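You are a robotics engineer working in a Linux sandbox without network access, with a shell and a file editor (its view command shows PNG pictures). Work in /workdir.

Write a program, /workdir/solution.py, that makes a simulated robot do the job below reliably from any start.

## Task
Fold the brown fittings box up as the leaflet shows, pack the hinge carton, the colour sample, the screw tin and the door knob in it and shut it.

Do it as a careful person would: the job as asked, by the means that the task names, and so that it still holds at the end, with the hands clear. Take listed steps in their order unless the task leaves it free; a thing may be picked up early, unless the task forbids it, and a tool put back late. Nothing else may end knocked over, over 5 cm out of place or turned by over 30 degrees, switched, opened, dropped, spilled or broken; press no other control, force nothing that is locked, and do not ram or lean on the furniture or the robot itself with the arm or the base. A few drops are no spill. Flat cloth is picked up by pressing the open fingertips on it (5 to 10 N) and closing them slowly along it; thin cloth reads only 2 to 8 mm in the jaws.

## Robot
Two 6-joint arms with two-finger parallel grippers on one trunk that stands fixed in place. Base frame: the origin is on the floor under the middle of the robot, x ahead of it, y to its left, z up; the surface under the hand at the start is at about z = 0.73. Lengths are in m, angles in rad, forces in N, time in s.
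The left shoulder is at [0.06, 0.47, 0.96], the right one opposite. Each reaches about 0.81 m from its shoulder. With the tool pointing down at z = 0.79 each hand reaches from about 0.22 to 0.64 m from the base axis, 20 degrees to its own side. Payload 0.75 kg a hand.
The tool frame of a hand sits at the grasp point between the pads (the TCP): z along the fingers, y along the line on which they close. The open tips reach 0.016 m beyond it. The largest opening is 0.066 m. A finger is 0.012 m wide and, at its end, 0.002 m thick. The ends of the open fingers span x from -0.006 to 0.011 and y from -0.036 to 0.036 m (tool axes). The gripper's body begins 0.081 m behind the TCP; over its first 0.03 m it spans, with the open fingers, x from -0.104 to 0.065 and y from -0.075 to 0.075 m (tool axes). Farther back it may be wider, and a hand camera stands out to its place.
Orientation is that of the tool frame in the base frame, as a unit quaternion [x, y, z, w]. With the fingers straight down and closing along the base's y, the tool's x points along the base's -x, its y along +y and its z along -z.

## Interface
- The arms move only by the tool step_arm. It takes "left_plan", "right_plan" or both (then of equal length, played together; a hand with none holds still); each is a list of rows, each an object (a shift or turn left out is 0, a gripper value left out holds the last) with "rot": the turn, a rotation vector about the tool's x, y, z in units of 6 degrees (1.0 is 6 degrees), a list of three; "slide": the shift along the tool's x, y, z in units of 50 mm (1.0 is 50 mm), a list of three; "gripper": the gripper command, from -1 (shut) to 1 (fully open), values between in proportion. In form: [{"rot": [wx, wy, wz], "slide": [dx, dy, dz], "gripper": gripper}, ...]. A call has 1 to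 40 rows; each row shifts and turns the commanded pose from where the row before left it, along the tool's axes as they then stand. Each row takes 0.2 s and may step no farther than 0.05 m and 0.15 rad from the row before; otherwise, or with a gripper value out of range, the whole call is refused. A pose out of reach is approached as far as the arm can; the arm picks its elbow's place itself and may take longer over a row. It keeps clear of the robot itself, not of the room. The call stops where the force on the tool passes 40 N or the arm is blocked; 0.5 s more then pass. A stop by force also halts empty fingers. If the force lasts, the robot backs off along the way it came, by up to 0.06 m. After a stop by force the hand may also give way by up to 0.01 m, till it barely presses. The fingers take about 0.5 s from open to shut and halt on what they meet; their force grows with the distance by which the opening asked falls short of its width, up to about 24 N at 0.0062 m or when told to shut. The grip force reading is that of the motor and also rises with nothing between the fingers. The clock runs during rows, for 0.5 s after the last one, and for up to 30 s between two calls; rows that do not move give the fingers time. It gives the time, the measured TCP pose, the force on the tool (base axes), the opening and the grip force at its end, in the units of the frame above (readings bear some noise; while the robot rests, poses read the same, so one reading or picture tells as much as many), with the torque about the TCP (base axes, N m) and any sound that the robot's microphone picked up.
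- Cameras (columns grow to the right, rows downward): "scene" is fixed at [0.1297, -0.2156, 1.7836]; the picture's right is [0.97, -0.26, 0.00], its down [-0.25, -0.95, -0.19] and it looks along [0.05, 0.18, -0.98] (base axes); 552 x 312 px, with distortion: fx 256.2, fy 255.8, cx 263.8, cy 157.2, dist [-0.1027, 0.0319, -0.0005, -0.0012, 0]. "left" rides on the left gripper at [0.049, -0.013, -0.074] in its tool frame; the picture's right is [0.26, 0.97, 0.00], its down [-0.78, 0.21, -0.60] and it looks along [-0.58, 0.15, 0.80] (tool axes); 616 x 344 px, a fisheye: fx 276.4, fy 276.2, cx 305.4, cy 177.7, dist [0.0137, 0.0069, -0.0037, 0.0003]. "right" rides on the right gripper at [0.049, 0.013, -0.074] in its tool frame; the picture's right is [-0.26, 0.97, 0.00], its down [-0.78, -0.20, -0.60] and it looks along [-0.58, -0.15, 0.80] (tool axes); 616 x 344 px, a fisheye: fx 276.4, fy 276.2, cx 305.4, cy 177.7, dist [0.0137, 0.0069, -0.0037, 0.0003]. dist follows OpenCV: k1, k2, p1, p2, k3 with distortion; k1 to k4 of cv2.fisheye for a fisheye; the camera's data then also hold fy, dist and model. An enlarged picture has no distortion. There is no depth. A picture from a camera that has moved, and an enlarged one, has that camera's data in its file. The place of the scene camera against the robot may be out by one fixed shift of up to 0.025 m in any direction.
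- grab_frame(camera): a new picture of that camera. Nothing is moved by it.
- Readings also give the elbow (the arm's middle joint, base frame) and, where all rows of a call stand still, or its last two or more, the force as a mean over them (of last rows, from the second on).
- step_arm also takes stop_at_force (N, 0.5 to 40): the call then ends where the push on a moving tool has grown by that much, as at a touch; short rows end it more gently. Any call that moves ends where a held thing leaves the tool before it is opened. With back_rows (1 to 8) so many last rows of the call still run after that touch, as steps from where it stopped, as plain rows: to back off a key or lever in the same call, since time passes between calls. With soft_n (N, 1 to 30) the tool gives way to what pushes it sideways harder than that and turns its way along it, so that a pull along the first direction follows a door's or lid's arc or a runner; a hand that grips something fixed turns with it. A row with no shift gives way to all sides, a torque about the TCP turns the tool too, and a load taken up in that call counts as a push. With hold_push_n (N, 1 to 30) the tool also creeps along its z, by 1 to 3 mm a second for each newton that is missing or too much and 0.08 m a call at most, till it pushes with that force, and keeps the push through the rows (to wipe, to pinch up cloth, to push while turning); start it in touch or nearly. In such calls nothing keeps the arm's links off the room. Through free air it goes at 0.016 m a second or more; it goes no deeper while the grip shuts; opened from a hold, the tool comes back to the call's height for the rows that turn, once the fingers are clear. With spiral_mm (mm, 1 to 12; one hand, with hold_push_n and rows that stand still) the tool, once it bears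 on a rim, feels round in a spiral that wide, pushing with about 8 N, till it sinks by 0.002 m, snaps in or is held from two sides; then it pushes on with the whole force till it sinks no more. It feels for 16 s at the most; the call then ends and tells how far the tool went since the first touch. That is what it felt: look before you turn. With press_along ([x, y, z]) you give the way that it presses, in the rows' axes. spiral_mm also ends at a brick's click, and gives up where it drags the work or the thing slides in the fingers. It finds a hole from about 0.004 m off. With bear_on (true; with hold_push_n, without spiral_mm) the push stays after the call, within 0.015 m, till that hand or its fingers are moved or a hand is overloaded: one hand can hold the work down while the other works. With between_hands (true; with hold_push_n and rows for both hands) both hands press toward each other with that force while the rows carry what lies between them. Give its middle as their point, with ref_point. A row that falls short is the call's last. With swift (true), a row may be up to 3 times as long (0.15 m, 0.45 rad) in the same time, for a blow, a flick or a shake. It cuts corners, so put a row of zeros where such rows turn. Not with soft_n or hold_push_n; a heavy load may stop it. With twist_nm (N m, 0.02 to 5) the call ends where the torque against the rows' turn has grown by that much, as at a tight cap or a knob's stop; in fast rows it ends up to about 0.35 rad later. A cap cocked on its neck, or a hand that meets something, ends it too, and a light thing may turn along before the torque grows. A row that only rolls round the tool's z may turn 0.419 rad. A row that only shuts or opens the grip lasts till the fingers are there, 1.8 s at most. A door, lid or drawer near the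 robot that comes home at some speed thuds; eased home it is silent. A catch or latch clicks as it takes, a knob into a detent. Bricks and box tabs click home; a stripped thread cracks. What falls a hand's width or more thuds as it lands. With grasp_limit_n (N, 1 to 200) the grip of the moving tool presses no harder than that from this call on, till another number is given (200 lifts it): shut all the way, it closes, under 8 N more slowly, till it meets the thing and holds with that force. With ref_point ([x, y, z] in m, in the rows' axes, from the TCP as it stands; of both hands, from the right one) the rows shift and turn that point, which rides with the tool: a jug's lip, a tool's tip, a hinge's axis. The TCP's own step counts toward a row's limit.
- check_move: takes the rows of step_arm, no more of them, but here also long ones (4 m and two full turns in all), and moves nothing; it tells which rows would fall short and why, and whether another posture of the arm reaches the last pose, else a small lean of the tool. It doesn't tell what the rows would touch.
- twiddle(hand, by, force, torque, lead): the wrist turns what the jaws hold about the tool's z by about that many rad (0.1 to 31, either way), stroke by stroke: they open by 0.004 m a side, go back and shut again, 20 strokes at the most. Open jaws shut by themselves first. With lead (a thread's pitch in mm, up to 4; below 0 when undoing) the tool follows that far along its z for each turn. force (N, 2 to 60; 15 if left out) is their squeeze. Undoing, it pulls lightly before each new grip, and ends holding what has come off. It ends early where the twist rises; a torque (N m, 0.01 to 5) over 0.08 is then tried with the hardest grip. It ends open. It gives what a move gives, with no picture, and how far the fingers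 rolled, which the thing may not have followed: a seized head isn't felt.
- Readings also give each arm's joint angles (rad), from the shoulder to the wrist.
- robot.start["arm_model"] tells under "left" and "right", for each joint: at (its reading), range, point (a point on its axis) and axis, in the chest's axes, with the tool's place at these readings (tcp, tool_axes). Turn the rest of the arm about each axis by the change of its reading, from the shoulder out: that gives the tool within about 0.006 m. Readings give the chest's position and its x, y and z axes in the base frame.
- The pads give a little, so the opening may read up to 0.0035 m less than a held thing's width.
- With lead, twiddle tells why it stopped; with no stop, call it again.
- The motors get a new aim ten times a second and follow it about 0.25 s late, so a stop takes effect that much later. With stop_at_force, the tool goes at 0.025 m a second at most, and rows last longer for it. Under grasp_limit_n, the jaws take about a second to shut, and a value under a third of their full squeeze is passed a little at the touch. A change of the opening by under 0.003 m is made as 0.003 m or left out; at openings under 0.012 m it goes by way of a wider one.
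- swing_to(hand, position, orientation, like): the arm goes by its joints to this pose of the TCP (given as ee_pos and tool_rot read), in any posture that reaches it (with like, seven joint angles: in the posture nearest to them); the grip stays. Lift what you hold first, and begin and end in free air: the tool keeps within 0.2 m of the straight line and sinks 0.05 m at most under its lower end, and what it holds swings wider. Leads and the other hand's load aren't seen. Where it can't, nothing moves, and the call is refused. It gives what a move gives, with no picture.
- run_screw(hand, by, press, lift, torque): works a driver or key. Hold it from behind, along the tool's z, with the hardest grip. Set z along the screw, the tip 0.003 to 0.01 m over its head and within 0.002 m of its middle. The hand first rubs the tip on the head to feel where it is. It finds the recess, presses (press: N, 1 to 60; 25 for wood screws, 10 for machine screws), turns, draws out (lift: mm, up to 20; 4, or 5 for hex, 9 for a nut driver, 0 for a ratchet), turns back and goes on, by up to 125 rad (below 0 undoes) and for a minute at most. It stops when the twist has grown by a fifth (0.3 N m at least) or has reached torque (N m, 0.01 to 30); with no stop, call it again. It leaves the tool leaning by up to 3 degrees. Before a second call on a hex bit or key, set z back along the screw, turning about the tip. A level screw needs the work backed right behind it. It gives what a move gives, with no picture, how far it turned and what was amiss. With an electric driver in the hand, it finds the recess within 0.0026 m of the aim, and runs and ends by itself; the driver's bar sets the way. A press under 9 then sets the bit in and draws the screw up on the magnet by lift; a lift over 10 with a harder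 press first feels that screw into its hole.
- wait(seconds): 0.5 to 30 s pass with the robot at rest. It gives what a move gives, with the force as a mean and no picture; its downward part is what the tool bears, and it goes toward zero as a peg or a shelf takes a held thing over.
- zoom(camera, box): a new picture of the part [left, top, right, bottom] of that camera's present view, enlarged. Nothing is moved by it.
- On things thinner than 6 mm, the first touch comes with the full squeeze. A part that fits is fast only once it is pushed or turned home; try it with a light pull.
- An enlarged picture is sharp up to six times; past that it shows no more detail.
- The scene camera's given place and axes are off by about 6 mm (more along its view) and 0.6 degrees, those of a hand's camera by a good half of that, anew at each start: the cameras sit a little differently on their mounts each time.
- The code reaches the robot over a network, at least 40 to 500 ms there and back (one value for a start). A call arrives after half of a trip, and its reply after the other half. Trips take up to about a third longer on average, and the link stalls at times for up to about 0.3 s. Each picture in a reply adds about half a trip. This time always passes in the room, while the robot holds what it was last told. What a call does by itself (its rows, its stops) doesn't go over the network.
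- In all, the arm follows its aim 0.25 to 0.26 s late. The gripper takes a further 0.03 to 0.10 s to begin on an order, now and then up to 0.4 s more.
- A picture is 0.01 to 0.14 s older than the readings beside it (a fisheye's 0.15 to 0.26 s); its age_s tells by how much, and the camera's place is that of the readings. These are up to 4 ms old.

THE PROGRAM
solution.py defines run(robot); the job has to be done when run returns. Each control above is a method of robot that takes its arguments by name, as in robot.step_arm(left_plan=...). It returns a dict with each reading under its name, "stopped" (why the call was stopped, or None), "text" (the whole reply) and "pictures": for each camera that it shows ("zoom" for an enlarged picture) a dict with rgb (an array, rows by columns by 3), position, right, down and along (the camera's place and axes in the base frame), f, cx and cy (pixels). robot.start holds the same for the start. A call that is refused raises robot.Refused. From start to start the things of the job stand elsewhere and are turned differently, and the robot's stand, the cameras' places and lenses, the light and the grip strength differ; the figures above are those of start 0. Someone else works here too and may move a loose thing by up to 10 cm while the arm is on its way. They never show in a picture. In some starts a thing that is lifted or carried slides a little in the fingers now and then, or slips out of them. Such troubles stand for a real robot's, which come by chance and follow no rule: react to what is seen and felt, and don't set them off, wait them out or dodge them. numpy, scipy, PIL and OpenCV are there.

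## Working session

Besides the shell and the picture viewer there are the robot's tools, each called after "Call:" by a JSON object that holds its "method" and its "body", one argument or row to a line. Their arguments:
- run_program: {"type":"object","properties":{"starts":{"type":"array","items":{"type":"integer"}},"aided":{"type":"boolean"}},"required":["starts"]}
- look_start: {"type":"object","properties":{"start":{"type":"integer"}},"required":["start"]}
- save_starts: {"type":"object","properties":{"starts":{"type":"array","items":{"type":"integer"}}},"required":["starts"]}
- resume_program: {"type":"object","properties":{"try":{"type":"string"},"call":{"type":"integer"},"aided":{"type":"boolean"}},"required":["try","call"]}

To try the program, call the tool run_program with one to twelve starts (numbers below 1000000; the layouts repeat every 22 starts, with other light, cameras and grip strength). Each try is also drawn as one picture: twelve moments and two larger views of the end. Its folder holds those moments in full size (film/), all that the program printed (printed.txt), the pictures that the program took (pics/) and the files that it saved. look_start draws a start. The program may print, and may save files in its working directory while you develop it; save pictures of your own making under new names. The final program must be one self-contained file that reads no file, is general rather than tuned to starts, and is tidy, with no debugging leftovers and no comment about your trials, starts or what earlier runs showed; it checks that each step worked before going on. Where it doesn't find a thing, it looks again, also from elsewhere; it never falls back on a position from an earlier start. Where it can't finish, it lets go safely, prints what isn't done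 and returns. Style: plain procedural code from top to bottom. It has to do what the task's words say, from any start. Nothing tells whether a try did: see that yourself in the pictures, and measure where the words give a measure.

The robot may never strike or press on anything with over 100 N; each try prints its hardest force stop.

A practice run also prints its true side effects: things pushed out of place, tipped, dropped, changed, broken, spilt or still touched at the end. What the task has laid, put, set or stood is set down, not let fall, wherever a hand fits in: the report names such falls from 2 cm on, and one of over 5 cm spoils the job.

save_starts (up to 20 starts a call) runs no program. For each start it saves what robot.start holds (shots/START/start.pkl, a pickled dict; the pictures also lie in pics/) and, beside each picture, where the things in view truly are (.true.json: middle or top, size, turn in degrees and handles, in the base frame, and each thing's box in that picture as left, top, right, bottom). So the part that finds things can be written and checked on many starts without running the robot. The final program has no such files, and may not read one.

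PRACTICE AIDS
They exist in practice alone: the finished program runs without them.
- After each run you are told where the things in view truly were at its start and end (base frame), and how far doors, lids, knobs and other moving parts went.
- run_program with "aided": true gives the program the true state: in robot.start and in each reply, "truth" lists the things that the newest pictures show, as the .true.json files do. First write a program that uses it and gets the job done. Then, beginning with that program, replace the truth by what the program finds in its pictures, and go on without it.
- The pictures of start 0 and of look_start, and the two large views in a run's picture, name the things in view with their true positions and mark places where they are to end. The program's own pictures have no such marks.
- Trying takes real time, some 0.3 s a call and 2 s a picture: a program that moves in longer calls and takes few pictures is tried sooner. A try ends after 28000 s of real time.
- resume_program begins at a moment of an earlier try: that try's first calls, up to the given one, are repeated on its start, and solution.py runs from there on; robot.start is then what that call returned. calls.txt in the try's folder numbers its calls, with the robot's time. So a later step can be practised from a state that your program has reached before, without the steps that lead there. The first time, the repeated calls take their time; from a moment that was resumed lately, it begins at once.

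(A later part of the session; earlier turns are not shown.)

```bash
cd /workdir && cat src/2_arm.py
```

```text
# ---------------------------------------------------------------- the arms

UPPER_ARM, FOREARM, WRIST_TO_TCP = 305.94, 300.0, 200.0
ELBOW_BEND = 0.19611
REACH = 580.0
JOINT_RANGE = np.array([[-3.05, 3.05], [-1.815, 1.22], [0.25, 3.1], [-3.05, 3.05], [-1.83, 2.19], [-3.05, 3.05]])
JOINT_STIFFNESS = np.array([85, 230, 220, 40, 120, 20]) * 1000.0
TIP = np.array([0.0, 0.0, 16.0])
HAND_CORNERS = np.array([(x, y * sign, z) for sign in (1, -1) for x, y, z in (
    (-30, 75, -81), (30, 75, -81), (68, 33, -70), (-120, 24, -85), (-120, 24, -145))])
OPEN = 66.0
NO_FORCE = np.zeros(3)

# A pose of the TCP in the base frame, the opening (None keeps it) and the force with which the fingertips press.
Pose = namedtuple("Pose", "p R width force", defaults=(None, NO_FORCE))


def side_of(hand):
    return 1 if hand == "left" else -1


def shoulder(hand):
    return np.array([60.0, 470.0 * side_of(hand), 960.0])


def about_y(angle):
    c, s = np.cos(angle), np.sin(angle)
    return np.array([[c, 0, s], [0, 1, 0], [-s, 0, c]])


def about_z(angle):
    c, s = np.cos(angle), np.sin(angle)
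    return np.array([[c, -s, 0], [s, c, 0], [0, 0, 1]])


def links(hand, q):
    """The axes of the six joints, a point on each, and the pose of the TCP."""
    sign, start = -side_of(hand), shoulder(hand)
    waist = about_z(sign * q[0])
    elbow = start + waist @ about_y(q[1] + ELBOW_BEND)[:, 2] * UPPER_ARM
    forearm = waist @ about_y(q[1] + q[2])
    wrist = elbow + forearm[:, 2] * FOREARM
    rolled = forearm @ about_z(sign * q[3])
    R = rolled @ about_y(q[4]) @ about_z(sign * q[5])
    axes = np.array([sign * UP, waist[:, 1], waist[:, 1], sign * forearm[:, 2], rolled[:, 1], sign * R[:, 2]])
    return axes, np.array([start, start, elbow, wrist, wrist, wrist]), Pose(wrist + R[:, 2] * WRIST_TO_TCP, R)


def forward(hand, q):
    return links(hand, q)[2]


def to_wrist(hand, pose):
    return pose.p - pose.R[:, 2] * WRIST_TO_TCP - shoulder(hand)


def inverse(hand, pose, near=None):
    """Joint angles for a pose: those nearest to the given ones, or else those with the wrist bent downward."""
    sign, wrist = -side_of(hand), to_wrist(hand, pose)
    bend = np.arccos(np.clip((wrist @ wrist - UPPER_ARM ** 2 - FOREARM ** 2) / (2 * UPPER_ARM * FOREARM), -1, 1))
    lift = np.arctan2(length(wrist[:2]), wrist[2]) - ELBOW_BEND
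    lift -= np.arctan2(FOREARM * np.sin(bend), UPPER_ARM + FOREARM * np.cos(bend))
    arm = [sign * np.arctan2(wrist[1], wrist[0]), lift, bend + ELBOW_BEND]
    M = (about_z(sign * arm[0]) @ about_y(arm[1] + arm[2])).T @ pose.R
    both = [np.array(arm + [sign * np.arctan2(f * M[1, 2], f * M[0, 2]), f * np.arccos(np.clip(M[2, 2], -1, 1)),
                            sign * np.arctan2(f * M[2, 1], -f * M[2, 0])]) for f in (1, -1)]
    if near is None:
        return both[0]
    return min((near + wrapped(q - near, 2 * np.pi) for q in both), key=lambda q: np.abs(q - near).sum())


def reading(hand, what):
    return ROBOT["reading"][f"{hand}_{what}"]


def joints(hand):
    return np.array(reading(hand, "joint angles"))[[0, 1, 3, 4, 5, 6]]


def opening(hand):
    return reading(hand, "grip_width") * 1000


def actual(hand):
    """Where the hand truly is."""
    return forward(hand, joints(hand) + ARM[hand]["offsets"])


def aim(hand):
    """Where the hand was last sent."""
    return ARM[hand]["aim"]


def restart_from_here(hand, width):
    """Takes the hand's present place as its command, as the robot does after a stop."""
    arm = ARM[hand]
    arm.update(command=forward(hand, joints(hand)), aim=actual(hand)._replace(width=width),
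               q=joints(hand) + arm["offsets"], trim=np.zeros(6), trend=np.zeros(6))


def motor_command(hand, pose):
    """The pose to ask for so that the soft joints, with their offsets, sag and friction, give the wanted one."""
    arm = ARM[hand]
    q = inverse(hand, pose, arm["q"])
    if np.any(q < JOINT_RANGE[:, 0]) or np.any(q > JOINT_RANGE[:, 1]):
        raise RuntimeError(f"the {hand} arm cannot reach where it has to go")
    change = q - arm["q"]
    arm["trim"] = arm["trim"] * np.exp(-np.abs(change) / 0.1)
    arm["trend"] = np.clip(arm["trend"] + change / 0.002, -1, 1)
    if length(pose.force) > 11 and np.abs(change).max() < 1e-4:
        arm["trend"] = np.zeros(6)
    arm.update(q=q, aim=pose)
    axes, points, _ = links(hand, q)
    elbow, wrist, palm = length((np.array([points[2], points[3], pose.p - 95 * pose.R[:, 2]]) - points[0])[:, :2])
    load = (0.7 * elbow + 0.6 * wrist + 0.45 * palm) * 0.0098
    friction = np.array([2.5, 3 + 1.75 * load, 6.5, 3.0, 3.3, 2.8]) / 1000
    sag = max(0, load - 4.5) * np.array([0, -3.9, 1.8, 0, -1.7, 0]) / 1000
    strain = np.cross(axes, pose.p + pose.R @ TIP - points) @ pose.force / JOINT_STIFFNESS
    return forward(hand, q - arm["offsets"] + arm["trend"] * friction + sag + strain + arm["trim"])


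def row_to(hand, pose):
    """The row of step_arm that brings the hand to the pose."""
    last, wanted = ARM[hand]["command"], motor_command(hand, pose)
    slide, spin = last.R.T @ (wanted.p - last.p), rotation_vector(last.R.T @ wanted.R)
    share = 1 / max(1, length(slide) / 49, length(spin) / 8.5)
    ARM[hand]["command"] = Pose(last.p + last.R @ slide * share, last.R @ rotation(spin * share))
    return {"slide": (slide * share / 50).tolist(), "rot": (spin * share / 6).tolist(),
            "gripper": float(np.clip(2 * pose.width / OPEN - 1, -1, 1))}


def in_rows(first, way, pace, turning, closing):
    """Cuts a way into poses a row apart."""
    poses = []
    for goal in way:
        goal = goal if goal.width is not None else goal._replace(width=first.width)
        spin = rotation_vector(first.R.T @ goal.R)
        count = max(1, length(goal.p - first.p) / pace, length(spin) / turning,
                    abs(goal.width - first.width) / closing, length(goal.force - first.force) / 6)
        for t in steps(0, 1, int(np.ceil(count - 1e-6))):
            poses.append(Pose(first.p + t * (goal.p - first.p), first.R @ rotation(t * spin),
                              first.width + t * (goal.width - first.width),
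                              first.force + t * (goal.force - first.force)))
        first = goal
    for i in range(len(poses) - 2, -1, -1):
        if abs(poses[i].width - poses[i + 1].width) < 3.2:  # the gripper ignores smaller changes
            poses[i] = poses[i]._replace(width=poses[i + 1].width)
    return poses


def move(ways, pace=35, turning=8, closing=30, still=0, **options):
    """Takes each hand through its poses, by at most so many millimetres and degrees a row."""
    rows = {hand: in_rows(aim(hand), way, pace, turning, closing) for hand, way in ways.items()}
    count, done = max(map(len, rows.values())) + still, 0
    while done < count:
        before = {hand: dict(ARM[hand]) for hand in HANDS}
        try:
            plans = {f"{hand}_plan": [row_to(hand, poses[min(i, len(poses) - 1)])
                                      for i in range(done, min(count, done + 40))] for hand, poses in rows.items()}
            reply = ROBOT["reading"] = ROBOT["link"].step_arm(**plans, **options)
        except (RuntimeError, ROBOT["link"].Refused) as refusal:
            ARM.update(before)
            raise RuntimeError(refusal) from None
        ROBOT["clicks"] += reply["text"].count("click")
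        if not reply["stopped"]:
            done += 40
            continue
        for hand in HANDS:
            rows.setdefault(hand, [aim(hand)])
            restart_from_here(hand, aim(hand).width)
        row = re.search(r"row (\d+)", reply["stopped"])
        if "left the tool" not in reply["stopped"] or not row:
            raise RuntimeError(f"a move was stopped: {reply['stopped']}")
        done += int(row.group(1)) - 1


def settle(hand):
    """Works off the error with which a free hand has come to rest."""
    arm = ARM[hand]
    for _ in range(3):
        error = actual(hand).p - aim(hand).p
        if length(error[:2]) < 1.3 and abs(error[2]) < 2.6:
            return
        lag = arm["q"] - arm["offsets"] - joints(hand)
        behind = lag * arm["trend"] >= 0
        arm["trim"] = arm["trim"] + lag * behind
        arm["trend"] = np.where(~behind & (np.abs(lag) > 0.002), np.sign(lag), arm["trend"])
        move({hand: [aim(hand)]})


def wait(seconds):
    ROBOT["reading"] = ROBOT["link"].wait(seconds=seconds)


def grip(hand, width, closing=10, still=2, **options):
    """Opens or shuts the jaws where they are and tells how wide they stand."""
    move({hand: [aim(hand)._replace(width=width)]}, closing=closing, still=still, **options)
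    return opening(hand)


# ---------------------------------------------------------------- poses and ways

def end_of(hand):
    """1 for the hand at the front of the box, -1 for the hand at its lid."""
    return side_of(hand) * int(np.sign(sin(BOX["heading"])))


def hand_at(end):
    return next(hand for hand in HANDS if end_of(hand) == end)


def other(hand):
    return HANDS[hand == "left"]


def pointing(z, x):
    """The orientation with these tool axes, given in the box's frame."""
    return frame(box_axes() @ z, box_axes() @ x)


def spun(R, axis, angle):
    """The orientation turned about an axis of the box's frame."""
    return turn(box_axes() @ axis, angle * np.linalg.det(box_axes())) @ R


def upright(hand, pitch, roll=0):
    """Jaws that close along u. The wrist leans to the hand's own end by pitch and away from the robot by roll."""
    end = end_of(hand)
    return spun(pointing(-UP * cos(pitch) - end * V * sin(pitch), end * V), V, roll)


def across(tilt, pitch=0):
    """Jaws that close along v. The wrist leans to the front by tilt and toward the robot by pitch."""
    return spun(pointing(U * sin(pitch) - UP * cos(pitch), -U), U, -tilt)


def natural(hand, point):
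    """Straight down over a point, with the wrist untwisted."""
    return frame(-UP, shoulder(hand) - point)


def at(point, R, part=TIP, width=None, force=NO_FORCE):
    """The pose that has a part of the tool at a point. Point and force are in the box's frame."""
    return Pose(from_box(point) - R @ part, R, width, box_axes() @ force)


def fingertip(R, toward, width):
    """The tip of the finger that lies in the given direction of the box's frame."""
    return TIP + (0, np.sign(R[:, 1] @ box_axes() @ toward) * width / 2, 0)


def lowest_corner(R):
    """From the middle of a fingertip to the corner that touches a level surface first."""
    return np.array([-6 * np.sign(R[2, 0]), 0, 0])


def whereabouts(hand, part=TIP):
    """Where a part of the tool truly is, in the box's frame."""
    return to_box(actual(hand).p + actual(hand).R @ part)


def above(pose, rise):
    return Pose(pose.p + rise * UP, pose.R, pose.width)


def backed(pose, distance):
    return Pose(pose.p - distance * pose.R[:, 2], pose.R, pose.width)


def pressing(pose, force):
    return pose._replace(force=box_axes() @ force)


def within_reach(hand, pose):
    """The pose, leaned about the fingertips as far as the arm needs to reach it."""
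    tip, R = pose.p + pose.R @ TIP, pose.R
    for _ in range(3):
        wrist = to_wrist(hand, Pose(tip - R @ TIP, R))
        R = turn(np.cross(wrist, UP), np.degrees(max(0, length(wrist) - REACH) / 216)) @ R
    return pose._replace(p=tip - R @ TIP, R=R)


def clearance(pose):
    """The height of the hand's lowest part above the table."""
    return (np.vstack([HAND_CORNERS, TIP]) @ pose.R[2]).min() + pose.p[2] - TABLE


def raised(hand, pose, height):
    """The pose with all of the hand at least so high above the table."""
    return within_reach(hand, above(pose, max(0, height - clearance(pose))))


def route(hand, goal, height=110):
    """The way up to a free height, across with the wrist going straight and turning evenly, and on to the goal."""
    first, last = raised(hand, aim(hand), height), raised(hand, goal, height)
    q0, q1 = inverse(hand, first, ARM[hand]["q"]), inverse(hand, last)
    count = int(max(length((q1 - q0)[3:]) / 0.13, length(last.p - first.p) / 30)) + 1
    way = [first]
    for t in steps(0, 1, count):
        q = q0 + t * (q1 - q0)
        wrist = shoulder(hand) + (1 - t) * to_wrist(hand, first) + t * to_wrist(hand, last)
        for _ in range(3):
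            q[:3] = inverse(hand, Pose(wrist + WRIST_TO_TCP * UP, np.eye(3)))[:3]
            pose = forward(hand, q)
            wrist = wrist + UP * 0.8 * ((1 - t) * clearance(first) + t * clearance(last) - clearance(pose))
        way.append(pose._replace(width=goal.width))
    return way[:-1] + [last, goal]


def awkwardness(hand, pose):
    """Grows from 0 as a pose nears the end of the arm's reach, a joint's stop or the robot's own stand."""
    q = inverse(hand, pose)
    body = HAND_CORNERS @ pose.R.T + pose.p
    stand = np.maximum(body[:, 0] - 185, body[:, 2] - TABLE - 125).min()
    return (max(0, length(to_wrist(hand, pose)) - REACH) / 5 + max(0, -stand) / 10
            + 10 * (max(0, abs(q[5]) - 2.7) + max(0, q[1] - 1.1) + max(0, 0.45 - q[4]) + max(0, q[4] - 2.0)))
```

```bash
cd /workdir && cat src/3_sight.py
```

```text
# ---------------------------------------------------------------- pictures

def project(picture, points):
    """The pixels at which points of the base frame appear."""
    x, y, z = np.moveaxis((points - picture["position"]) @ picture["axes"], -1, 0)
    k = picture["dist"]
    if picture["model"] == "fisheye":
        radius = np.hypot(x, y) + 1e-9
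        t = np.arctan2(radius, z)
        scale = t * (1 + k[0] * t ** 2 + k[1] * t ** 4 + k[2] * t ** 6 + k[3] * t ** 8) / radius
        scale = np.where(t < 1.15, scale, 1e3)
    else:
        squared = (x * x + y * y) / (z * z)
        scale = (1 + k[0] * squared + k[1] * squared ** 2 + k[4] * squared ** 3) / z
    return np.stack([picture["cx"] + picture["f"] * x * scale, picture["cy"] + picture["fy"] * y * scale], -1)


def sampled(image, pixels, outside=0.0):
    pixels = np.clip(pixels, -100, 2000).astype(np.float32)
    return cv2.remap(image, pixels[..., 0], pixels[..., 1], cv2.INTER_LINEAR, borderValue=(outside,) * 3)


def given_camera(data):
    """Place and axes of a camera as the robot gives them."""
    left, _, right = np.linalg.svd(np.column_stack([data["right"], data["down"], data["along"]]))
    return Pose(np.array(data["position"]) * 1000, left @ right)


def hand_camera(hand, q, offsets, mount):
    tool = forward(hand, q + offsets)
    return Pose(tool.p + tool.R @ mount.p, tool.R @ mount.R)


def arm_spheres(camera):
    """Centres and radii of spheres that cover what the arms may hide from a camera."""
    spheres = []
    for hand in HANDS:
        _, points, tool = links(hand, joints(hand) + ARM[hand]["offsets"])
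        parts = [(0, sign * (opening(hand) / 2 + y), z, radius) for sign in (1, -1) for y, z, radius in (
            (2, 10, 7), (5, -2, 12), (9, -18, 18), (15, -40, 27), (28, -62, 30))]
        if hand != camera:
            spheres += [(*(points[0] + t * (points[2] - points[0])), 65) for t in np.linspace(0, 1, 6)]
            spheres += [(*(points[2] + t * (points[3] - points[2])), 45) for t in np.linspace(0, 1, 9)]
            parts += [(0, 0, -160, 50), (0, -40, -95, 50), (0, 40, -95, 50), (-85, 0, -115, 45), (50, 0, -85, 42)]
        spheres += [(*(tool.p + tool.R @ part[:3]), part[3]) for part in parts]
    return np.array(spheres)


def behind_arms(picture, points):
    ray, centres = unit(points - picture["position"]), picture["spheres"][:, :3] - picture["position"]
    along = ray @ centres.T
    return np.any((dot(centres, centres) - along ** 2 < picture["spheres"][:, 3] ** 2) & (along > 0), axis=-1)


def as_picture(camera, data):
    """A picture with its calibrated camera, and with how brown and how light each pixel is."""
    colour = cv2.GaussianBlur(data["rgb"].astype(np.float32), (0, 0), 0.8)
    red, green, blue = cv2.split(colour)
    picture = {"camera": camera, "colour": colour, "spheres": arm_spheres(camera),
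               "brown": (red - green) / (red + green + 8) + 0.4 * (green - blue) / (green + blue + 8),
               "light": np.log(colour.mean(2) + 8), "model": data.get("model"), "dist": data.get("dist", np.zeros(5)),
               "f": data["f"], "fy": data.get("fy", data["f"]), "cx": data["cx"], "cy": data["cy"]}
    picture["dark"] = (picture["light"] < np.percentile(picture["light"], 80) - 0.7).astype(np.float32)
    if camera == "scene":
        given, error = given_camera(data), CAMERA[camera]["error"]
        picture.update(position=given.p + error[:3], axes=rotation(error[3:]) @ given.R)
    else:
        place = hand_camera(camera, joints(camera), ARM[camera]["offsets"], CAMERA[camera]["mount"])
        picture.update(position=place.p, axes=place.R, joints=joints(camera))
    return picture


def take(camera):
    return as_picture(camera, ROBOT["link"].grab_frame(camera=camera)["pictures"][camera])


def zoom_on(points, margin):
    """The part of the scene camera's view that holds the points, enlarged."""
    scene = as_picture("scene", ROBOT["link"].start["pictures"]["scene"])
    pixels = project(scene, np.vstack([points + margin * level(heading) for heading in range(0, 360, 45)]))
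    size = np.array(scene["light"].shape[::-1])
    extent = size * min(1, max(np.ptp(pixels, axis=0) / size))
    corner = np.clip((pixels.min(0) + pixels.max(0) - extent) / 2, 0, size - extent)
    reply = ROBOT["link"].zoom(camera="scene", box=[*corner.tolist(), *(corner + extent).tolist()])
    return as_picture("scene", reply["pictures"]["zoom"])


def plane_grid(middle, radius, cell):
    """Level points round a middle: columns run along x and rows along y."""
    span = np.arange(-int(radius / cell), int(radius / cell) + 1) * cell
    return middle + np.stack([*np.meshgrid(span, span), np.zeros((len(span), len(span)))], -1)


def shadow_mask(picture, polygons, middle, radius, cell):
    """What the polygons cover of the plane grid, as the camera sees them."""
    eye, half = picture["position"], int(radius / cell)
    mask = np.zeros((2 * half + 1, 2 * half + 1), np.uint8)
    for polygon in polygons:
        cast = eye + (polygon - eye) * ((middle[2] - eye[2]) / (polygon[:, 2:] - eye[2]))
        cv2.fillPoly(mask, [np.round(((cast - middle)[:, :2] / cell + half) * 16).astype(np.int32)], 1, shift=4)
    return mask


def grown(mask, cells):
    return cv2.dilate(mask, cv2.getStructuringElement(cv2.MORPH_ELLIPSE, (2 * int(cells) + 1,) * 2))


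def mean_under(image, mask):
    """The mean of the image under the mask, for every place of the mask's middle."""
    return cv2.filter2D(image, -1, mask.astype(np.float32) / mask.sum(), borderType=cv2.BORDER_CONSTANT)


# ---------------------------------------------------------------- following the box

def flat_map():
    """The number of the panel, from 1, at each millimetre of the flat blank."""
    labels = np.zeros((720, 320), np.uint8)
    for number, panel in enumerate(PANELS.values(), 1):
        cv2.fillPoly(labels, [np.round((panel.outline + (160, 360)) * 16).astype(np.int32)], number, shift=4)
    return labels


FLAT_MAP = flat_map()


def panel_at(flat):
    cell = np.round(np.clip(flat[..., :2] + (160, 360), 0, (319, 719))).astype(int)
    return FLAT_MAP[cell[..., 1], cell[..., 0]].astype(int) - 1


def rim_samples():
    """Points along each panel's rim on both faces, with the way outward, the face and the panel's number."""
    samples = []
    for number, panel in enumerate(PANELS.values()):
        corners = np.insert(panel.outline, 2, CARD / 2, axis=1)
        following = np.roll(corners, -1, axis=0)
        sense = np.sign(np.cross(corners, following)[:, 2].sum())
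        for a, b in zip(corners, following):
            count = int(length(b - a) / 6) if length(b - a) > 12 else 0
            for i, face in itertools.product(range(count), (1, -1)):
                samples.append((*(a + (b - a) * (i + 0.5) / count + face * UP * CARD / 2),
                                *np.cross(unit(b - a), UP) * sense, face, number))
    samples = np.array(samples)
    return samples[:, :3], samples[:, 3:6], samples[:, 6], samples[:, 7].astype(int)


RIM_POINT, RIM_OUTWARD, RIM_FACE, RIM_PANEL = rim_samples()
RIM_CUT = panel_at(RIM_POINT + 3.5 * RIM_OUTWARD) < 0


def first_hits(rotations, shifts, eye, points):
    """For rays from the eye through points: the first panel met, and how far along, as a share of the way."""
    start = np.einsum("kji,kj->ki", rotations, eye - shifts)
    ray = (points - eye) @ rotations
    share = (CARD / 2 - start[:, 2:]) / np.where(np.abs(ray[..., 2]) < 1e-6, 1e-6, ray[..., 2])
    met = panel_at(start[:, None] + share[..., None] * ray) == np.arange(len(NAMES))[:, None]
    share = np.where(met & (share > 0), share, np.inf)
    return share.argmin(0), share.min(0)


def visible_edges(picture, box, names):
    """The rim samples of these panels that should show as edges in the picture."""
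    frames = panel_frames(box["angles"])
    rotations, shifts = (np.array(part) for part in zip(*frames.values()))
    eye = to_box(picture["position"], box)
    chosen = np.isin(RIM_PANEL, [NAMES.index(name) for name in names])
    panel = RIM_PANEL[chosen]
    point = np.einsum("nij,nj->ni", rotations[panel], RIM_POINT[chosen]) + shifts[panel]
    outward = np.einsum("nij,nj->ni", rotations[panel], RIM_OUTWARD[chosen])
    face = rotations[panel][:, :, 2] * RIM_FACE[chosen, None]
    ray, tangent = unit(point - eye), np.cross(outward, face)
    contour = (dot(face, ray) < 0) != (dot(outward, ray) < 0)
    ridge = (dot(face, ray) < 0) & (dot(outward, ray) < -0.3) & RIM_CUT[chosen]
    away = unit(np.cross(tangent, ray))
    away *= np.sign(dot(away, outward + face))[:, None]
    behind, depth = first_hits(rotations, shifts, eye, point + 2.5 * away)
    gap = np.abs(dot(point - shifts[behind], rotations[behind][:, :, 2]) - CARD / 2)
    free = contour & np.isinf(depth)
    shown = free | contour & (depth > 1) & (gap > 4) | ridge & (depth > 1)
    shown &= first_hits(rotations, shifts, eye, point)[1] > 0.999
    pixel, aside, along = (project(picture, from_box(point + step, box)) for step in (0, away, tangent))
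    normal = unit(along - pixel)[:, ::-1] * (1, -1)
    scale = dot(aside - pixel, normal)
    shown &= np.all((pixel > 3) & (pixel < np.array(picture["light"].shape[::-1]) - 4), axis=1)
    shown &= ~behind_arms(picture, from_box(point, box))
    edges = {"panel": panel, "point": point, "away": away, "pixel": pixel, "free": free, "scale": np.abs(scale),
             "normal": normal * np.sign(scale)[:, None], "weight": np.minimum(1, length(along - pixel))}
    return {key: value[shown] for key, value in edges.items()}


def edge_strength(picture, edges, reach):
    """How much the picture looks like each edge, at half pixels up to the reach to both sides of it.

    Against the room an edge is where the card's colour ends, against other card where the light changes.
    Also tells where there is no card, and where dark parts of the robot may be in the way.
    """
    offsets = np.arange(-reach - 2, reach + 2.1, 0.5)
    pixels = edges["pixel"][:, None] + offsets[:, None] * edges["normal"][:, None]
    colours = CAMERA[picture["camera"]]
    card = (sampled(picture["brown"], pixels) - colours["table"]) / (colours["card"] - colours["table"])
    light = sampled(picture["light"], pixels)
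    dark = ((sampled(picture["dark"], pixels, 1) > 0.3) & (card < 0.6)).astype(np.uint8)
    hidden = cv2.dilate(dark, np.ones((1, 13), np.uint8))[:, 4:-4] > 0
    card = np.clip(card, -0.3, 1.5)
    inside, outside = card[:, :-8], card[:, 8:]
    shading = np.abs(light[:, :-8] - light[:, 8:]) / 0.35 * (np.minimum(inside, outside) > 0.5)
    strength = np.where(edges["free"][:, None], (inside - outside) * (outside < 0.7), shading)
    return strength * ~hidden, (inside < 0.4) & ~hidden, hidden


def agreement(pictures, box, names):
    """The evidence for the panels' edges being where the model has them, and how much there was to see."""
    evidence = seen = 0.0
    for picture in pictures:
        edges = visible_edges(picture, box, names)
        if len(edges["point"]):
            strength, bare, hidden = edge_strength(picture, edges, 1)
            weight = edges["weight"] * ~hidden.any(1) * np.where(edges["free"], 1, 0.6)
            evidence += weight @ (np.clip(strength.max(1), 0, 1) - 0.3 - 0.4 * bare.all(1))
            seen += weight.sum()
    return evidence, seen


def edge_equations(picture, box, names, creases, reach):
    """The pixels by which edges lie off the model, and how these follow the box, its creases and the camera."""
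    edges = visible_edges(picture, box, names)
    if not len(edges["point"]):
        return np.zeros((0, 9 + len(creases))), np.zeros(0), np.zeros(0)
    strength = edge_strength(picture, edges, reach)[0]
    rows, best = np.arange(len(strength)), np.clip(strength.argmax(1), 1, strength.shape[1] - 2)
    before, peak, after = (strength[rows, best + i] for i in (-1, 0, 1))
    fine = np.clip((before - after) / np.minimum(before - 2 * peak + after, -1e-6) / 2, -1, 1)
    found = (peak > 0.35) & (peak >= np.maximum(before, after)) & (np.minimum(before, after) > 0)
    if reach > 4:
        found &= edges["free"]
    point, away, frames = edges["point"], edges["away"], panel_frames(box["angles"])
    outward = away @ box_axes(box).T
    columns = [outward[:, 0], outward[:, 1], np.cross(from_box(point, box) - box["centre"], outward)[:, 2] / 57.3]
    for name in creases:
        R, shift = frames[name]
        pivot, axis = R @ (PANELS[name].crease + UP * CARD / 2) + shift, R @ np.cross(PANELS[name].outward, UP)
        carried = np.isin(edges["panel"], [NAMES.index(other_name) for other_name in carried_by(name)])
        columns.append(carried * dot(np.cross(axis, point - pivot), away) / 57.3)
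    columns += [*-outward.T, *np.cross(outward, from_box(point, box) - picture["position"]).T / 57.3]
    spread = np.hypot(0.5 + reach / 8, 0.5 * edges["scale"])
    slopes = np.column_stack(columns) * (edges["scale"] / spread)[:, None]
    weight = edges["weight"] * np.where(edges["free"], 1, 0.3) / 3
    return slopes[found], (((best + fine) / 2 - reach) / spread)[found], weight[found]


def fit_model(pictures, box, names, creases, reaches, box_play, camera_play):
    """Shifts the box, its creases and the cameras, each within its play, till the edges match the pictures.

    Returns the inverse of the covariance of these changes.
    """
    shared = 3 + len(creases)
    play = np.array([*box_play, *creases.values(), *np.repeat(camera_play, 3).tolist() * len(pictures)], float)
    total = np.zeros(len(play))
    for reach in reaches:
        parts = [edge_equations(picture, box, names, creases, reach) for picture in pictures]
        slopes = np.vstack([np.hstack([part[0][:, :shared], np.kron(np.eye(len(parts))[i], part[0][:, shared:])])
                            for i, part in enumerate(parts)])
        misses, weight = (np.concatenate([part[i] for part in parts]) for i in (1, 2))
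        change = np.zeros(len(play))
        for _ in range(5):
            trust = weight / (1 + (misses - slopes @ change) ** 2)
            information = slopes.T @ (slopes * trust[:, None]) + np.diag(play ** -2)
            change = np.linalg.solve(information, slopes.T @ (trust * misses) - total / play ** 2)
        total += change
        box.update(centre=box["centre"] + (*change[:2], 0), heading=box["heading"] + change[2])
        box["angles"] = {**box["angles"], **{name: box["angles"][name] + c for name, c in zip(creases, change[3:])}}
        for picture, shift in zip(pictures, change[shared:].reshape(-1, 6)):
            picture.update(position=picture["position"] + shift[:3], axes=rotation(shift[3:]) @ picture["axes"])
    return information


def search_box(picture, box, radius, turns):
    """The box laid where its outline best covers what is brown, within a radius and at one of the turns."""
    cell, size = 4, 380
    grid = plane_grid(box["centre"], radius + size, cell)
    pixels = project(picture, grid)
    brown = sampled(picture["brown"], pixels)
    clear = (sampled(picture["dark"], pixels, 1) < 0.3) & ~behind_arms(picture, grid)
    if clear.sum() < 500:
        return dict(box)
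    card = np.clip((brown - np.percentile(brown[clear], 25)) / 0.05 - 1.8, -1, 1).astype(np.float32) * clear
    near = length(grid - box["centre"]) <= radius
    best, found = -np.inf, None
    for heading in box["heading"] + np.array(turns):
        mask = shadow_mask(picture, outlines({**box, "heading": heading}), box["centre"], size, cell)
        ring = grown(mask, 25 / cell) - mask
        score = np.where(near, mean_under(card, mask) - mean_under(card, ring), -np.inf)
        if score.max() > best:
            best, found = score.max(), {**box, "heading": heading, "centre": grid.reshape(-1, 3)[score.argmax()]}
    return found


def learn_colours(picture, box):
    """Notes how brown the flat blank and the table round it are to this camera."""
    grid = plane_grid(box["centre"], 380, 4)
    pixels = project(picture, grid)
    brown = sampled(picture["brown"], pixels)
    clear = (sampled(picture["dark"], pixels, 1) < 0.3) & ~behind_arms(picture, grid)
    mask = shadow_mask(picture, outlines(box), box["centre"], 380, 4)
    card, table = brown[clear & (mask > 0)], brown[clear & (grown(mask, 10) > mask)]
    if min(len(card), len(table)) < 100 or np.median(card) - np.median(table) < 0.06:
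        raise RuntimeError("the flat box is not to be seen")
    CAMERA[picture["camera"]].update(card=np.median(card), table=np.median(table))


def matches(pictures, box, names):
    evidence, seen = agreement(pictures, box, names)
    return seen > 15 and evidence > 0.2 * seen


def scan_creases(pictures, box, ranges, names):
    """Sets a group of creases to the angles, within their ranges, that the pictures bear out best."""
    spacing = 2 if len(ranges) == 1 else 4
    options = [{**box["angles"], **dict(zip(ranges, angles))}
               for angles in itertools.product(*(np.arange(low, high + 1, spacing) for low, high in ranges.values()))]
    box["angles"] = max(options, key=lambda angles: agreement(pictures, {**box, "angles": angles}, names)[0])


def look(*groups, hands=HANDS):
    """Brings BOX up to date. Each group gives creases that have been worked, with the range that each may be in."""
    pictures = [zoom_on(np.vstack(outlines(BOX)), 25)] + [take(hand) for hand in hands if not aim(hand).force.any()]
    unsure = [{name for crease in group for name in carried_by(crease)} for group in groups]
    sure = [name for name in NAMES if not any(name in names for names in unsure)]
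    box = dict(BOX)
    fit_model(pictures, box, sure, {}, (14, 8, 5, 3), (10, 10, 3), (0.3, 0.05))
    if not matches(pictures, box, sure):
        pictures[0] = zoom_on(np.vstack(outlines(BOX)), 130)
        box = search_box(pictures[0], BOX, 130, range(-45, 46, 3))
        fit_model(pictures, box, sure, {}, (14, 8, 5, 3), (10, 10, 3), (0.3, 0.05))
        if not matches(pictures, box, sure):
            raise RuntimeError("the box is not to be seen")
    for i, group in enumerate(groups):
        scan_creases(pictures, box, group, unsure[i].difference(*unsure[i + 1:]))
    bent = {name: 3 for name, angle in box["angles"].items() if abs(angle) > 3}
    fit_model(pictures, box, NAMES, bent, (3, 2, 2), (2, 2, 1), (0.7, 0.15))
    BOX.update(box)
```

```bash
cd /workdir && cat src/4_survey.py src/5_handle.py
```

```text
# ---------------------------------------------------------------- finding the box and calibrating

WORK_MIDDLE = np.array([440.0, 0.0, TABLE])

# Where each hand looks at its own end of the blank: u, v toward that end, distance, tilt, sway and twist.
CALIBRATION_VIEWS = ((0, 10, 330, 0, 5, 0), (-60, 30, 230, -10, -12, -60), (-50, 30, 230, 10, 0, -135),
                     (70, 30, 210, 20, 25, -70), (-20, 50, 200, 15, 45, 20), (70, 30, 220, 20, 15, 80),
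                     (-60, 30, 210, 0, 10, 125), (-80, 40, 200, -15, 30, 40))


def begin(robot):
    ROBOT.update(link=robot, reading=robot.start, clicks=0)
    CAMERA["scene"] = {"error": np.zeros(6)}
    BOX.clear()
    PLACES.clear()
    for hand in HANDS:
        ARM[hand] = {"offsets": np.zeros(6)}
        restart_from_here(hand, OPEN)
        tool, camera = actual(hand), given_camera(robot.start["pictures"][hand])
        CAMERA[hand] = {"mount": Pose(tool.R.T @ (camera.p - tool.p), tool.R.T @ camera.R)}


def stand_aside(x=70, y=190):
    """Takes both hands back over the robot's stand, out of the scene camera's way."""
    points = {hand: np.array([x, y * side_of(hand), 1010.0]) for hand in HANDS}
    move({hand: route(hand, Pose(point, natural(hand, point), OPEN), 260) for hand, point in points.items()})


def in_sight(distance):
    """The point of the tool's frame, at a distance from the hand's camera, that the fingers do not hide."""
    return np.array([49 - 0.36 * distance, 0, distance - 74])


def align_scene_camera(picture):
    """Corrects the scene camera so that it shows the blank where BOX has it."""
    given = given_camera(ROBOT["link"].start["pictures"]["scene"])
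    fit_model([picture], dict(BOX), NAMES, {}, (20, 12, 8, 5, 3, 2), (0.01, 0.01, 0.01), (15, 0.6))
    CAMERA["scene"]["error"] = np.array([*(picture["position"] - given.p),
                                         *rotation_vector(picture["axes"] @ given.R.T)])


def find_blank():
    """Finds the flat blank with the scene camera."""
    for place in ((70, 190), (200, 480), (70, 190)):
        stand_aside(*place)
        box = {"centre": WORK_MIDDLE, "heading": 1.0, "angles": dict.fromkeys(NAMES[1:], 0.0)}
        box = search_box(zoom_on(WORK_MIDDLE + np.outer((1, -1), 330 * V), 260), box, 300, range(0, 360, 3))
        picture = zoom_on(np.vstack(outlines(box)), 45)
        try:
            learn_colours(picture, box)
        except RuntimeError:
            continue
        fit_model([picture], box, NAMES, {}, (20, 12, 8, 5, 3), (30, 30, 5), (10, 0.3))
        if matches([picture], box, NAMES):
            BOX.update(box)
            return align_scene_camera(picture)
    raise RuntimeError("the flat box is not to be found")


def sighting(hand, first):
    """The hand camera's pose against the blank as its picture shows it, with a weighting. None if unclear."""
    picture, box = take(hand), dict(BOX)
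    if first:
        box = search_box(picture, box, 70, range(-8, 9, 2))
        learn_colours(picture, box)
    information = fit_model([picture], box, NAMES, {}, (30, 20, 12, 8, 5, 3, 2), (0.01, 0.01, 0.01), (15, 3))
    if not matches([picture], box, NAMES):
        return None
    covariance = np.linalg.inv(information[3:, 3:]) + np.diag(np.repeat((0.5, 0.12), 3) ** 2)
    back = turn(UP, -box["heading"])
    return (hand, picture["joints"], Pose(back @ (picture["position"] - box["centre"]), back @ picture["axes"]),
            np.linalg.cholesky(np.linalg.inv(covariance)).T)


def adjust_arms(sightings, box, mounts):
    """Finds the joint offsets, camera mounts and place of the blank that best explain the sightings."""
    play = np.array([20, 20, 2] + ([0.015, 0.01, 0.015, 0.035, 0.035, 0.035] + [3] * 3 + [0.35] * 3) * 2)

    def unpacked(x):
        values = dict(zip(HANDS, (x * play)[3:].reshape(2, 12)))
        return (box["centre"] + (*(x * play)[:2], 0), box["heading"] + x[2] * play[2],
                {hand: (y[:6], Pose(mounts[hand].p + y[6:9], rotation(y[9:]) @ mounts[hand].R))
                 for hand, y in values.items()})

    def misfit(x):
        centre, heading, arms = unpacked(x)
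        errors, ahead = [x], turn(UP, heading)
        for hand, q, seen, weighting in sightings:
            camera = hand_camera(hand, q, *arms[hand])
            error = weighting @ (*(camera.p - centre - ahead @ seen.p), *rotation_vector(camera.R @ (ahead @ seen.R).T))
            errors.append(error / (1 + error @ error / 25) ** 0.35)
        return np.concatenate(errors)

    centre, heading, arms = unpacked(least_squares(misfit, np.zeros(len(play)), ftol=1e-5).x)
    BOX.update(centre=centre, heading=heading)
    for hand, (offsets, mount) in arms.items():
        q = ARM[hand]["q"] + offsets - ARM[hand]["offsets"]
        ARM[hand].update(offsets=offsets, q=q, aim=forward(hand, q)._replace(width=aim(hand).width))
        CAMERA[hand]["mount"] = mount


def calibration_pose(hand, u, v, distance, tilt, sway, twist):
    target = from_box((u, 110 + v if end_of(hand) > 0 else -230 - v, 0))
    R = natural(hand, target) @ turn(V, -tilt) @ turn(U, sway * side_of(hand)) @ turn(UP, twist * side_of(hand))
    return raised(hand, Pose(target - R @ in_sight(distance), R, OPEN), 80)


def calibrate():
    """Learns from views of the flat blank how far the arms and cameras lie from where they are read."""
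    mounts = {hand: CAMERA[hand]["mount"] for hand in HANDS}
    for _ in range(3):
        find_blank()
        box, sightings = dict(BOX), []
        for view in CALIBRATION_VIEWS:
            poses = {hand: calibration_pose(hand, *view) for hand in HANDS}
            poses = {hand: pose for hand, pose in poses.items() if awkwardness(hand, pose) < 1}
            if poses:
                move({hand: route(hand, pose, 80) for hand, pose in poses.items()}, still=2)
                seen = [sighting(hand, all(s[0] != hand for s in sightings)) for hand in poses]
                sightings += filter(None, seen)
                adjust_arms(sightings, box, mounts)
        stand_aside()
        picture = zoom_on(np.vstack(outlines(box)), 45)
        if matches([picture], box, NAMES) and all(sum(s[0] == hand for s in sightings) >= 5 for hand in HANDS):
            ahead = turn(UP, BOX["heading"] - box["heading"])
            picture.update(position=BOX["centre"] + ahead @ (picture["position"] - box["centre"]),
                           axes=ahead @ picture["axes"])
            return align_scene_camera(picture)
    raise RuntimeError("the cameras and arms cannot be brought to agree")


# ---------------------------------------------------------------- finding the things to pack

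# Size, colour, gripping force, and the place in the box: away from the robot and toward its left.
Item = namedtuple("Item", "size colour force place")
ITEMS = {"hinge carton": Item((82, 46, 23), "blue", 10, (36, -25)),
         "colour sample": Item((66, 44, 18), "black", 10, (-36, -32)),
         "screw tin": Item((43, 43, 21), "red", 12, (-36, 36)),
         "door knob": Item((30, 30, 23), "brass", 12, (36, 42))}


def is_round(name):
    return ITEMS[name].size[0] == ITEMS[name].size[1]


def footprint(name, centre, heading):
    long, wide, _ = ITEMS[name].size
    if is_round(name):
        return centre + np.array([level(a) for a in range(0, 360, 20)]) * long / 2
    return centre + np.array([(1, 1, 0), (-1, 1, 0), (-1, -1, 0), (1, -1, 0)]) * (long, wide, 0) / 2 @ turn(UP, -heading)


def likeness(colours, kind):
    """From 0 to 1, how far each of the colours is of the kind."""
    red, green, blue = cv2.split(colours)
    warm, yellow = (red - green) / (red + green + 8), (green - blue) / (green + blue + 8)
    cold = (blue - red) / (blue + red + 8)
    light = np.log(colours.mean(2) + 8)
    measure = {"blue": (cold - 0.08) / 0.12, "red": (warm - yellow - 0.08) / 0.1, "brass": (yellow - warm - 0.18) / 0.1,
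               "black": np.minimum((np.percentile(light, 75) - light - 0.2) / 0.25, (0.2 - np.abs(cold)) / 0.06)}
    return np.clip(measure[kind], 0, 1)


def search_item(picture, name, middle, radius, cell):
    """The middle and heading of a thing within a radius of a point, and how well it matches there."""
    height, size = ITEMS[name].size[2], 75
    middle = np.array([*middle[:2], TABLE + height / 2])
    grid = plane_grid(middle, radius + size, cell)
    like = likeness(sampled(picture["colour"], project(picture, grid)), ITEMS[name].colour)
    allowed = (length(grid - middle) <= radius) & (grid[..., 0] > 190) & ~behind_arms(picture, grid)
    best = (middle, 0.0, -1.0)
    for heading in [0] if is_round(name) else np.arange(0, 180, 3 * cell):
        layers = [footprint(name, middle + UP * height * t, heading) for t in np.linspace(-0.5, 0.5, 5)]
        mask = shadow_mask(picture, layers, middle, size, cell)
        rim = mask & grown(1 - mask, 9 / cell)
        score = mean_under(like, rim) - mean_under(like, grown(mask, 9 / cell) - mask)
        if ITEMS[name].colour == "black":  # it bears a white label
            label = shadow_mask(picture, [middle + (layers[-1] - middle) * (0.35, 0.35, 1)], middle, size, cell)
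            score -= 0.3 * mean_under(like, label)
        score = np.where(allowed, score, -1)
        if score.max() > best[2]:
            best = grid.reshape(-1, 3)[score.argmax()], float(heading), score.max()
    return best


def spot_item(picture, name, middle, radius):
    """Notes in PLACES where the picture shows the thing, if it does."""
    rough = search_item(picture, name, middle, radius, 3)[0]
    centre, heading, score = search_item(picture, name, rough, 12, 1)
    if score > 0.45:
        PLACES[name] = centre, heading
    return score > 0.45


def survey(names):
    """Looks for things all over the table: with the scene camera, then from elsewhere with the hands'."""
    stand_aside()
    missing = list(names)
    for y in (300, -370, 0):
        middle = WORK_MIDDLE + y * V
        picture = zoom_on(middle[None], 300) if missing else None
        missing = [name for name in missing if not spot_item(picture, name, middle, 310)]
    for y, x in itertools.product((400, 150, -150, -450), (330, 550)):
        if missing:
            hand, middle = HANDS[y < 0], np.array([x, y, TABLE])
            R = natural(hand, middle)
            move({hand: route(hand, raised(hand, Pose(middle - R @ in_sight(400), R, OPEN), 260), 260)}, still=2)
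            picture = take(hand)
            missing = [name for name in missing if not spot_item(picture, name, middle, 220)]
            stand_aside()
    if missing:
        raise RuntimeError(f"not to be found: {', '.join(missing)}")


# ---------------------------------------------------------------- carrying things

HAND_BLOCKS = np.array([[-120, -75, -145, 68, 75, -70], [-28, -63, -70, 28, 63, -35], [-15, -47, -35, 15, 47, 16]])
HANDS_ROOM = np.array([(-75, 350, 0), (-160, 60, 0), (-160, -60, 0), (160, -60, 0), (160, 60, 0), (110, 350, 0)])
FROM_ABOVE = {"position": WORK_MIDDLE + 1e6 * UP}


def work_place():
    """The box as it lies best for both hands."""
    sign = np.sign(sin(BOX["heading"]))
    return {**BOX, "centre": np.array([392, 36 * sign, TABLE]), "heading": 92 * sign}


def on_the_way(share):
    goal = work_place()
    return {**BOX, "centre": BOX["centre"] + share * (goal["centre"] - BOX["centre"]),
            "heading": BOX["heading"] + share * wrapped(goal["heading"] - BOX["heading"])}


def room_left(points):
    """How far points lie from the part of the table that the box and the hands will sweep."""
    polygons = [outline for share in np.linspace(0, 1, 15) for outline in outlines(on_the_way(share))]
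    mask = shadow_mask(FROM_ABOVE, polygons + [from_box(HANDS_ROOM, work_place())], WORK_MIDDLE, 700, 5)
    cells = np.clip(np.round((points - WORK_MIDDLE)[..., :2] / 5 + 140), 0, 280).astype(int)
    return 5 * cv2.distanceTransform(1 - mask, cv2.DIST_L2, 5)[cells[..., 1], cells[..., 0]]


def half_size(name):
    return length(footprint(name, np.zeros(3), 0)).max()


def obstacles(name):
    """Points on the raised panels of the box and on the other things."""
    corners = [np.linspace(outline, np.roll(outline, 1, axis=0), 8).reshape(-1, 3) for outline in outlines(BOX)]
    points = np.vstack(corners + [footprint(thing, *PLACES[thing]) for thing in PLACES if thing != name])
    return points[points[:, 2] > TABLE + 8]


def crowding(pose, points):
    """Grows from 0 as the open hand comes near any of the points or the table, or reaches beyond the work."""
    local = ((points - pose.p) @ pose.R)[:, None]
    outside = np.maximum(HAND_BLOCKS[:, :3] - local, local - HAND_BLOCKS[:, 3:]).max(2)
    body = HAND_CORNERS @ pose.R.T + pose.p
    return (max(0, 15 - outside.min(initial=15)) / 8 + max(0, TABLE + 35 - body[:, 2].min()) / 4
            + max(0, body[:, 0].max() - 650) / 40)


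def grasp_pose(centre, heading, tilt, floor=TABLE):
    """Jaws round a thing, closing across the heading and leaning along it."""
    R = frame(level(heading) * sin(tilt) - UP * cos(tilt), level(heading))
    return Pose(np.array([*centre[:2], floor + 4 + 6 * (abs(sin(tilt)) + cos(tilt))]) - 10 * R[:, 2], R)


def plan_carry(name, goal, goal_headings, floor, most_tilt):
    """The hand, its heading and tilt at the thing, and its pose at the goal that are least awkward."""
    centre, heading = PLACES[name]
    points, plans = obstacles(name), []
    for hand, tilt in itertools.product(HANDS, range(-most_tilt, most_tilt + 1, 5)):
        picks = {h: grasp_pose(centre, h, tilt) for h in heading + np.arange(0, 360, 20 if is_round(name) else 180)}
        costs = {h: awkwardness(hand, pose) + crowding(pose, points) + abs(inverse(hand, pose)[5]) / 20
                 for h, pose in picks.items()}
        best = min(costs, key=costs.get)
        for pose in (grasp_pose(goal, h, tilt, floor) for h in goal_headings):
            cost = awkwardness(hand, pose) + abs(inverse(hand, pose)[5]) / 20 + abs(tilt) / 50
            plans.append((costs[best] + cost + (floor == TABLE) * crowding(pose, points), hand, best, tilt, pose))
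    return min(plans, key=lambda plan: plan[0])[1:]


def free_height(hand):
    """The height at which a hand passes over its end of the box."""
    names = carried_by("back wall") if end_of(hand) < 0 else ["far side", "near side", "inner wall"]
    return 45 + max(outline[:, 2].max() - TABLE for name, outline in zip(NAMES, outlines(BOX)) if name in names)


def holds(hand, name):
    return -7 < opening(hand) - ITEMS[name].size[1] < 5


def pick_up(name, hand, heading, tilt):
    """Comes down on the thing, looking on the way, and grips it. False if it has to be planned anew."""
    for distance in (110, 45):
        before = PLACES[name]
        pose = within_reach(hand, backed(grasp_pose(before[0], heading, tilt), distance))._replace(width=OPEN)
        move({hand: route(hand, pose, max(100, free_height(hand))) if distance > 100 else [pose]}, still=2)
        if not spot_item(take(hand), name, before[0], 130):
            raise RuntimeError(f"the {name} is not where it was")
        turned = wrapped(PLACES[name][1] - before[1], 180)
        if length(PLACES[name][0] - before[0]) > 25 or abs(turned) > 15:
            return False
        heading += turned
    pose = within_reach(hand, grasp_pose(PLACES[name][0], heading, tilt))
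    move({hand: [backed(pose, 26)]}, pace=15, grasp_limit_n=ITEMS[name].force)
    settle(hand)
    move({hand: [pose]}, pace=7)
    grip(hand, 0, closing=OPEN, still=6)
    if not holds(hand, name):
        raise RuntimeError(f"the {name} was missed")
    return True


def set_down(name, hand, pose):
    """Carries the thing to the pose, lets go of it there and looks whether it stays."""
    height = free_height(hand)
    way = route(hand, within_reach(hand, above(pose, 60)), height)
    for part in (way[:1], way[1:], [above(pose, 12)]):
        move({hand: part}, pace=25)
        if not holds(hand, name):
            raise RuntimeError(f"the {name} slipped out of the fingers")
    settle(hand)
    move({hand: [pose._replace(force=-2 * UP)]}, pace=4, still=1)
    grip(hand, min(OPEN, opening(hand) + 11), closing=5)
    move({hand: [above(pose, 60), within_reach(hand, backed(pose, 110))._replace(width=OPEN)]}, pace=20, still=2)
    goal = pose.p + 10 * pose.R[:, 2]
    if not spot_item(take(hand), name, goal, 30):
        raise RuntimeError(f"the {name} is not where it was put")


def free_spot(name):
    """The nearest bare place for a thing that is within easy reach and out of the way of the work."""
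    stand_aside()
    centre, others = PLACES[name][0], [PLACES[thing][0] for thing in PLACES if thing != name]
    middle = np.array([420, 300 * np.sign(centre[1]), TABLE])
    picture, grid = zoom_on(middle[None], 260), plane_grid(middle, 260, 5)
    pixels = project(picture, grid)
    light = sampled(picture["light"], pixels)
    bare = np.abs(sampled(picture["brown"], pixels) - CAMERA["scene"]["table"]) < 0.08
    bare &= np.abs(light - np.median(light[bare])) < 0.3
    bare |= length(grid - centre) < half_size(name) + 15
    disc = np.uint8(length(plane_grid(np.zeros(3), half_size(name) + 15, 5)) < half_size(name) + 15)
    known = [point[1] for point in (*others, centre, *np.vstack(outlines(BOX)))]
    shortfalls = (half_size(name) + 25 - room_left(grid),
                  half_size(name) + 65 - np.min([length(grid - point) for point in others], axis=0),
                  length((grid - shoulder(HANDS[int(centre[1] < 0)]))[..., :2]) - 570, 255 - grid[..., 0], grid[..., 0] - 590,
                  grid[..., 1] - max(320, *known), min(-420, *known) - grid[..., 1],
                  100 * (0.95 - mean_under(np.float32(bare), disc)))
    cost = np.maximum(0, shortfalls).sum(0) + length(grid - centre) / 30
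    return grid.reshape(-1, 3)[cost.argmin()]


def carry(name, hand, heading, tilt, pose):
    """Takes a thing to the pose. If something is in the way there, it is put back."""
    if pick_up(name, hand, heading, tilt):
        origin = aim(hand)
        try:
            set_down(name, hand, pose)
        except RuntimeError:
            if aim(hand).width == 0 and holds(hand, name):
                set_down(name, hand, origin)
            raise
        move({hand: [raised(hand, aim(hand), 100)]})


def park(name):
    carry(name, *plan_carry(name, free_spot(name), range(0, 360, 30), TABLE, 45))


def let_go():
    """Eases off, opens both hands a little where they are and lifts them clear."""
    for distance in (50, 20, 0):
        with contextlib.suppress(RuntimeError):
            move({hand: [aim(hand)._replace(force=NO_FORCE), above(actual(hand), 2)] for hand in HANDS}, pace=6)
            move({hand: [aim(hand)._replace(width=min(OPEN, opening(hand) + 12))] for hand in HANDS}, closing=6, still=2)
            clear = {hand: within_reach(hand, backed(aim(hand), distance)) for hand in HANDS}
            return move({hand: [pose, raised(hand, pose, 120)] for hand, pose in clear.items()}, pace=15)


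def clear_the_way():
    """Sets aside whatever lies where the box is to be folded."""
    for _ in range(10):
        names = [name for name in ITEMS if room_left(PLACES[name][0]) < half_size(name) + 12]
        if not names:
            return
        try:
            park(names[0])
        except RuntimeError as trouble:
            print(f"{trouble}; looking again")
            let_go()
            survey(names[:1])
    raise RuntimeError("there is no room to fold the box")


# ---------------------------------------------------------------- keeping the box in place

def resting(hand):
    """Over the hand's end of the box, with its camera on it."""
    point = (-20, 235, 150) if end_of(hand) > 0 else (-20, -235, max(150, free_height(hand)))
    return at(point, upright(hand, 15), width=OPEN)


def rest(*hands):
    move({hand: route(hand, resting(hand), max(110, free_height(hand))) for hand in hands or HANDS}, still=2)


def inspect(*groups):
    """Looks at the box with the hands at rest, and if that fails with them out of the way."""
    rest()
    try:
        look(*groups)
    except RuntimeError:
        stand_aside()
        look(*groups, hands=())
        rest()


def out_of_place():
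    goal = work_place()
    shift = goal["centre"] - BOX["centre"]
    play = 0.6 if locked() else 1
    return max(abs(shift[0] + 3) / 15, abs(shift[1]) / 22, abs(wrapped(goal["heading"] - BOX["heading"])) / 5) > play


def dragging(hand, share, down=0, pull=0):
    """Shut fingertips on the base or the lid, so far along the box's way to its work place."""
    point, ahead = (from_box((0, 40 if end_of(hand) > 0 else -215, CARD), on_the_way(share + t)) for t in (0, 0.01))
    pose = within_reach(hand, Pose(point + 16 * UP, natural(hand, point), 0, pull * unit(ahead - point) - down * UP))
    return pose._replace(p=pose.p + UP * 6 * length(pose.R[:2, 2]))


def drag_blank():
    """Slides the box to its work place under the fingertips of both hands."""
    move({hand: route(hand, above(dragging(hand, 0), 70)) for hand in HANDS}, still=2, grasp_limit_n=200)
    before = BOX["centre"]
    look()
    if length(BOX["centre"] - before) > 20:
        return
    move({hand: [above(dragging(hand, 0), 10)] for hand in HANDS})
    move({hand: [dragging(hand, 0), dragging(hand, 0, 12)] for hand in HANDS}, pace=4, still=1)
    way = {hand: length(dragging(hand, 1).p - dragging(hand, 0).p) for hand in HANDS}
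    shares = steps(0, 1, int(max(way.values()) / 7) + 3)
    move({hand: [dragging(hand, share, 12, min(8, way[hand])) for share in shares] for hand in HANDS}, still=2)
    move({hand: [actual(hand)._replace(force=-2 * UP)] for hand in HANDS}, still=1)
    move({hand: [above(aim(hand), 12)] for hand in HANDS}, pace=6)
    BOX.update(work_place())
    inspect()
```

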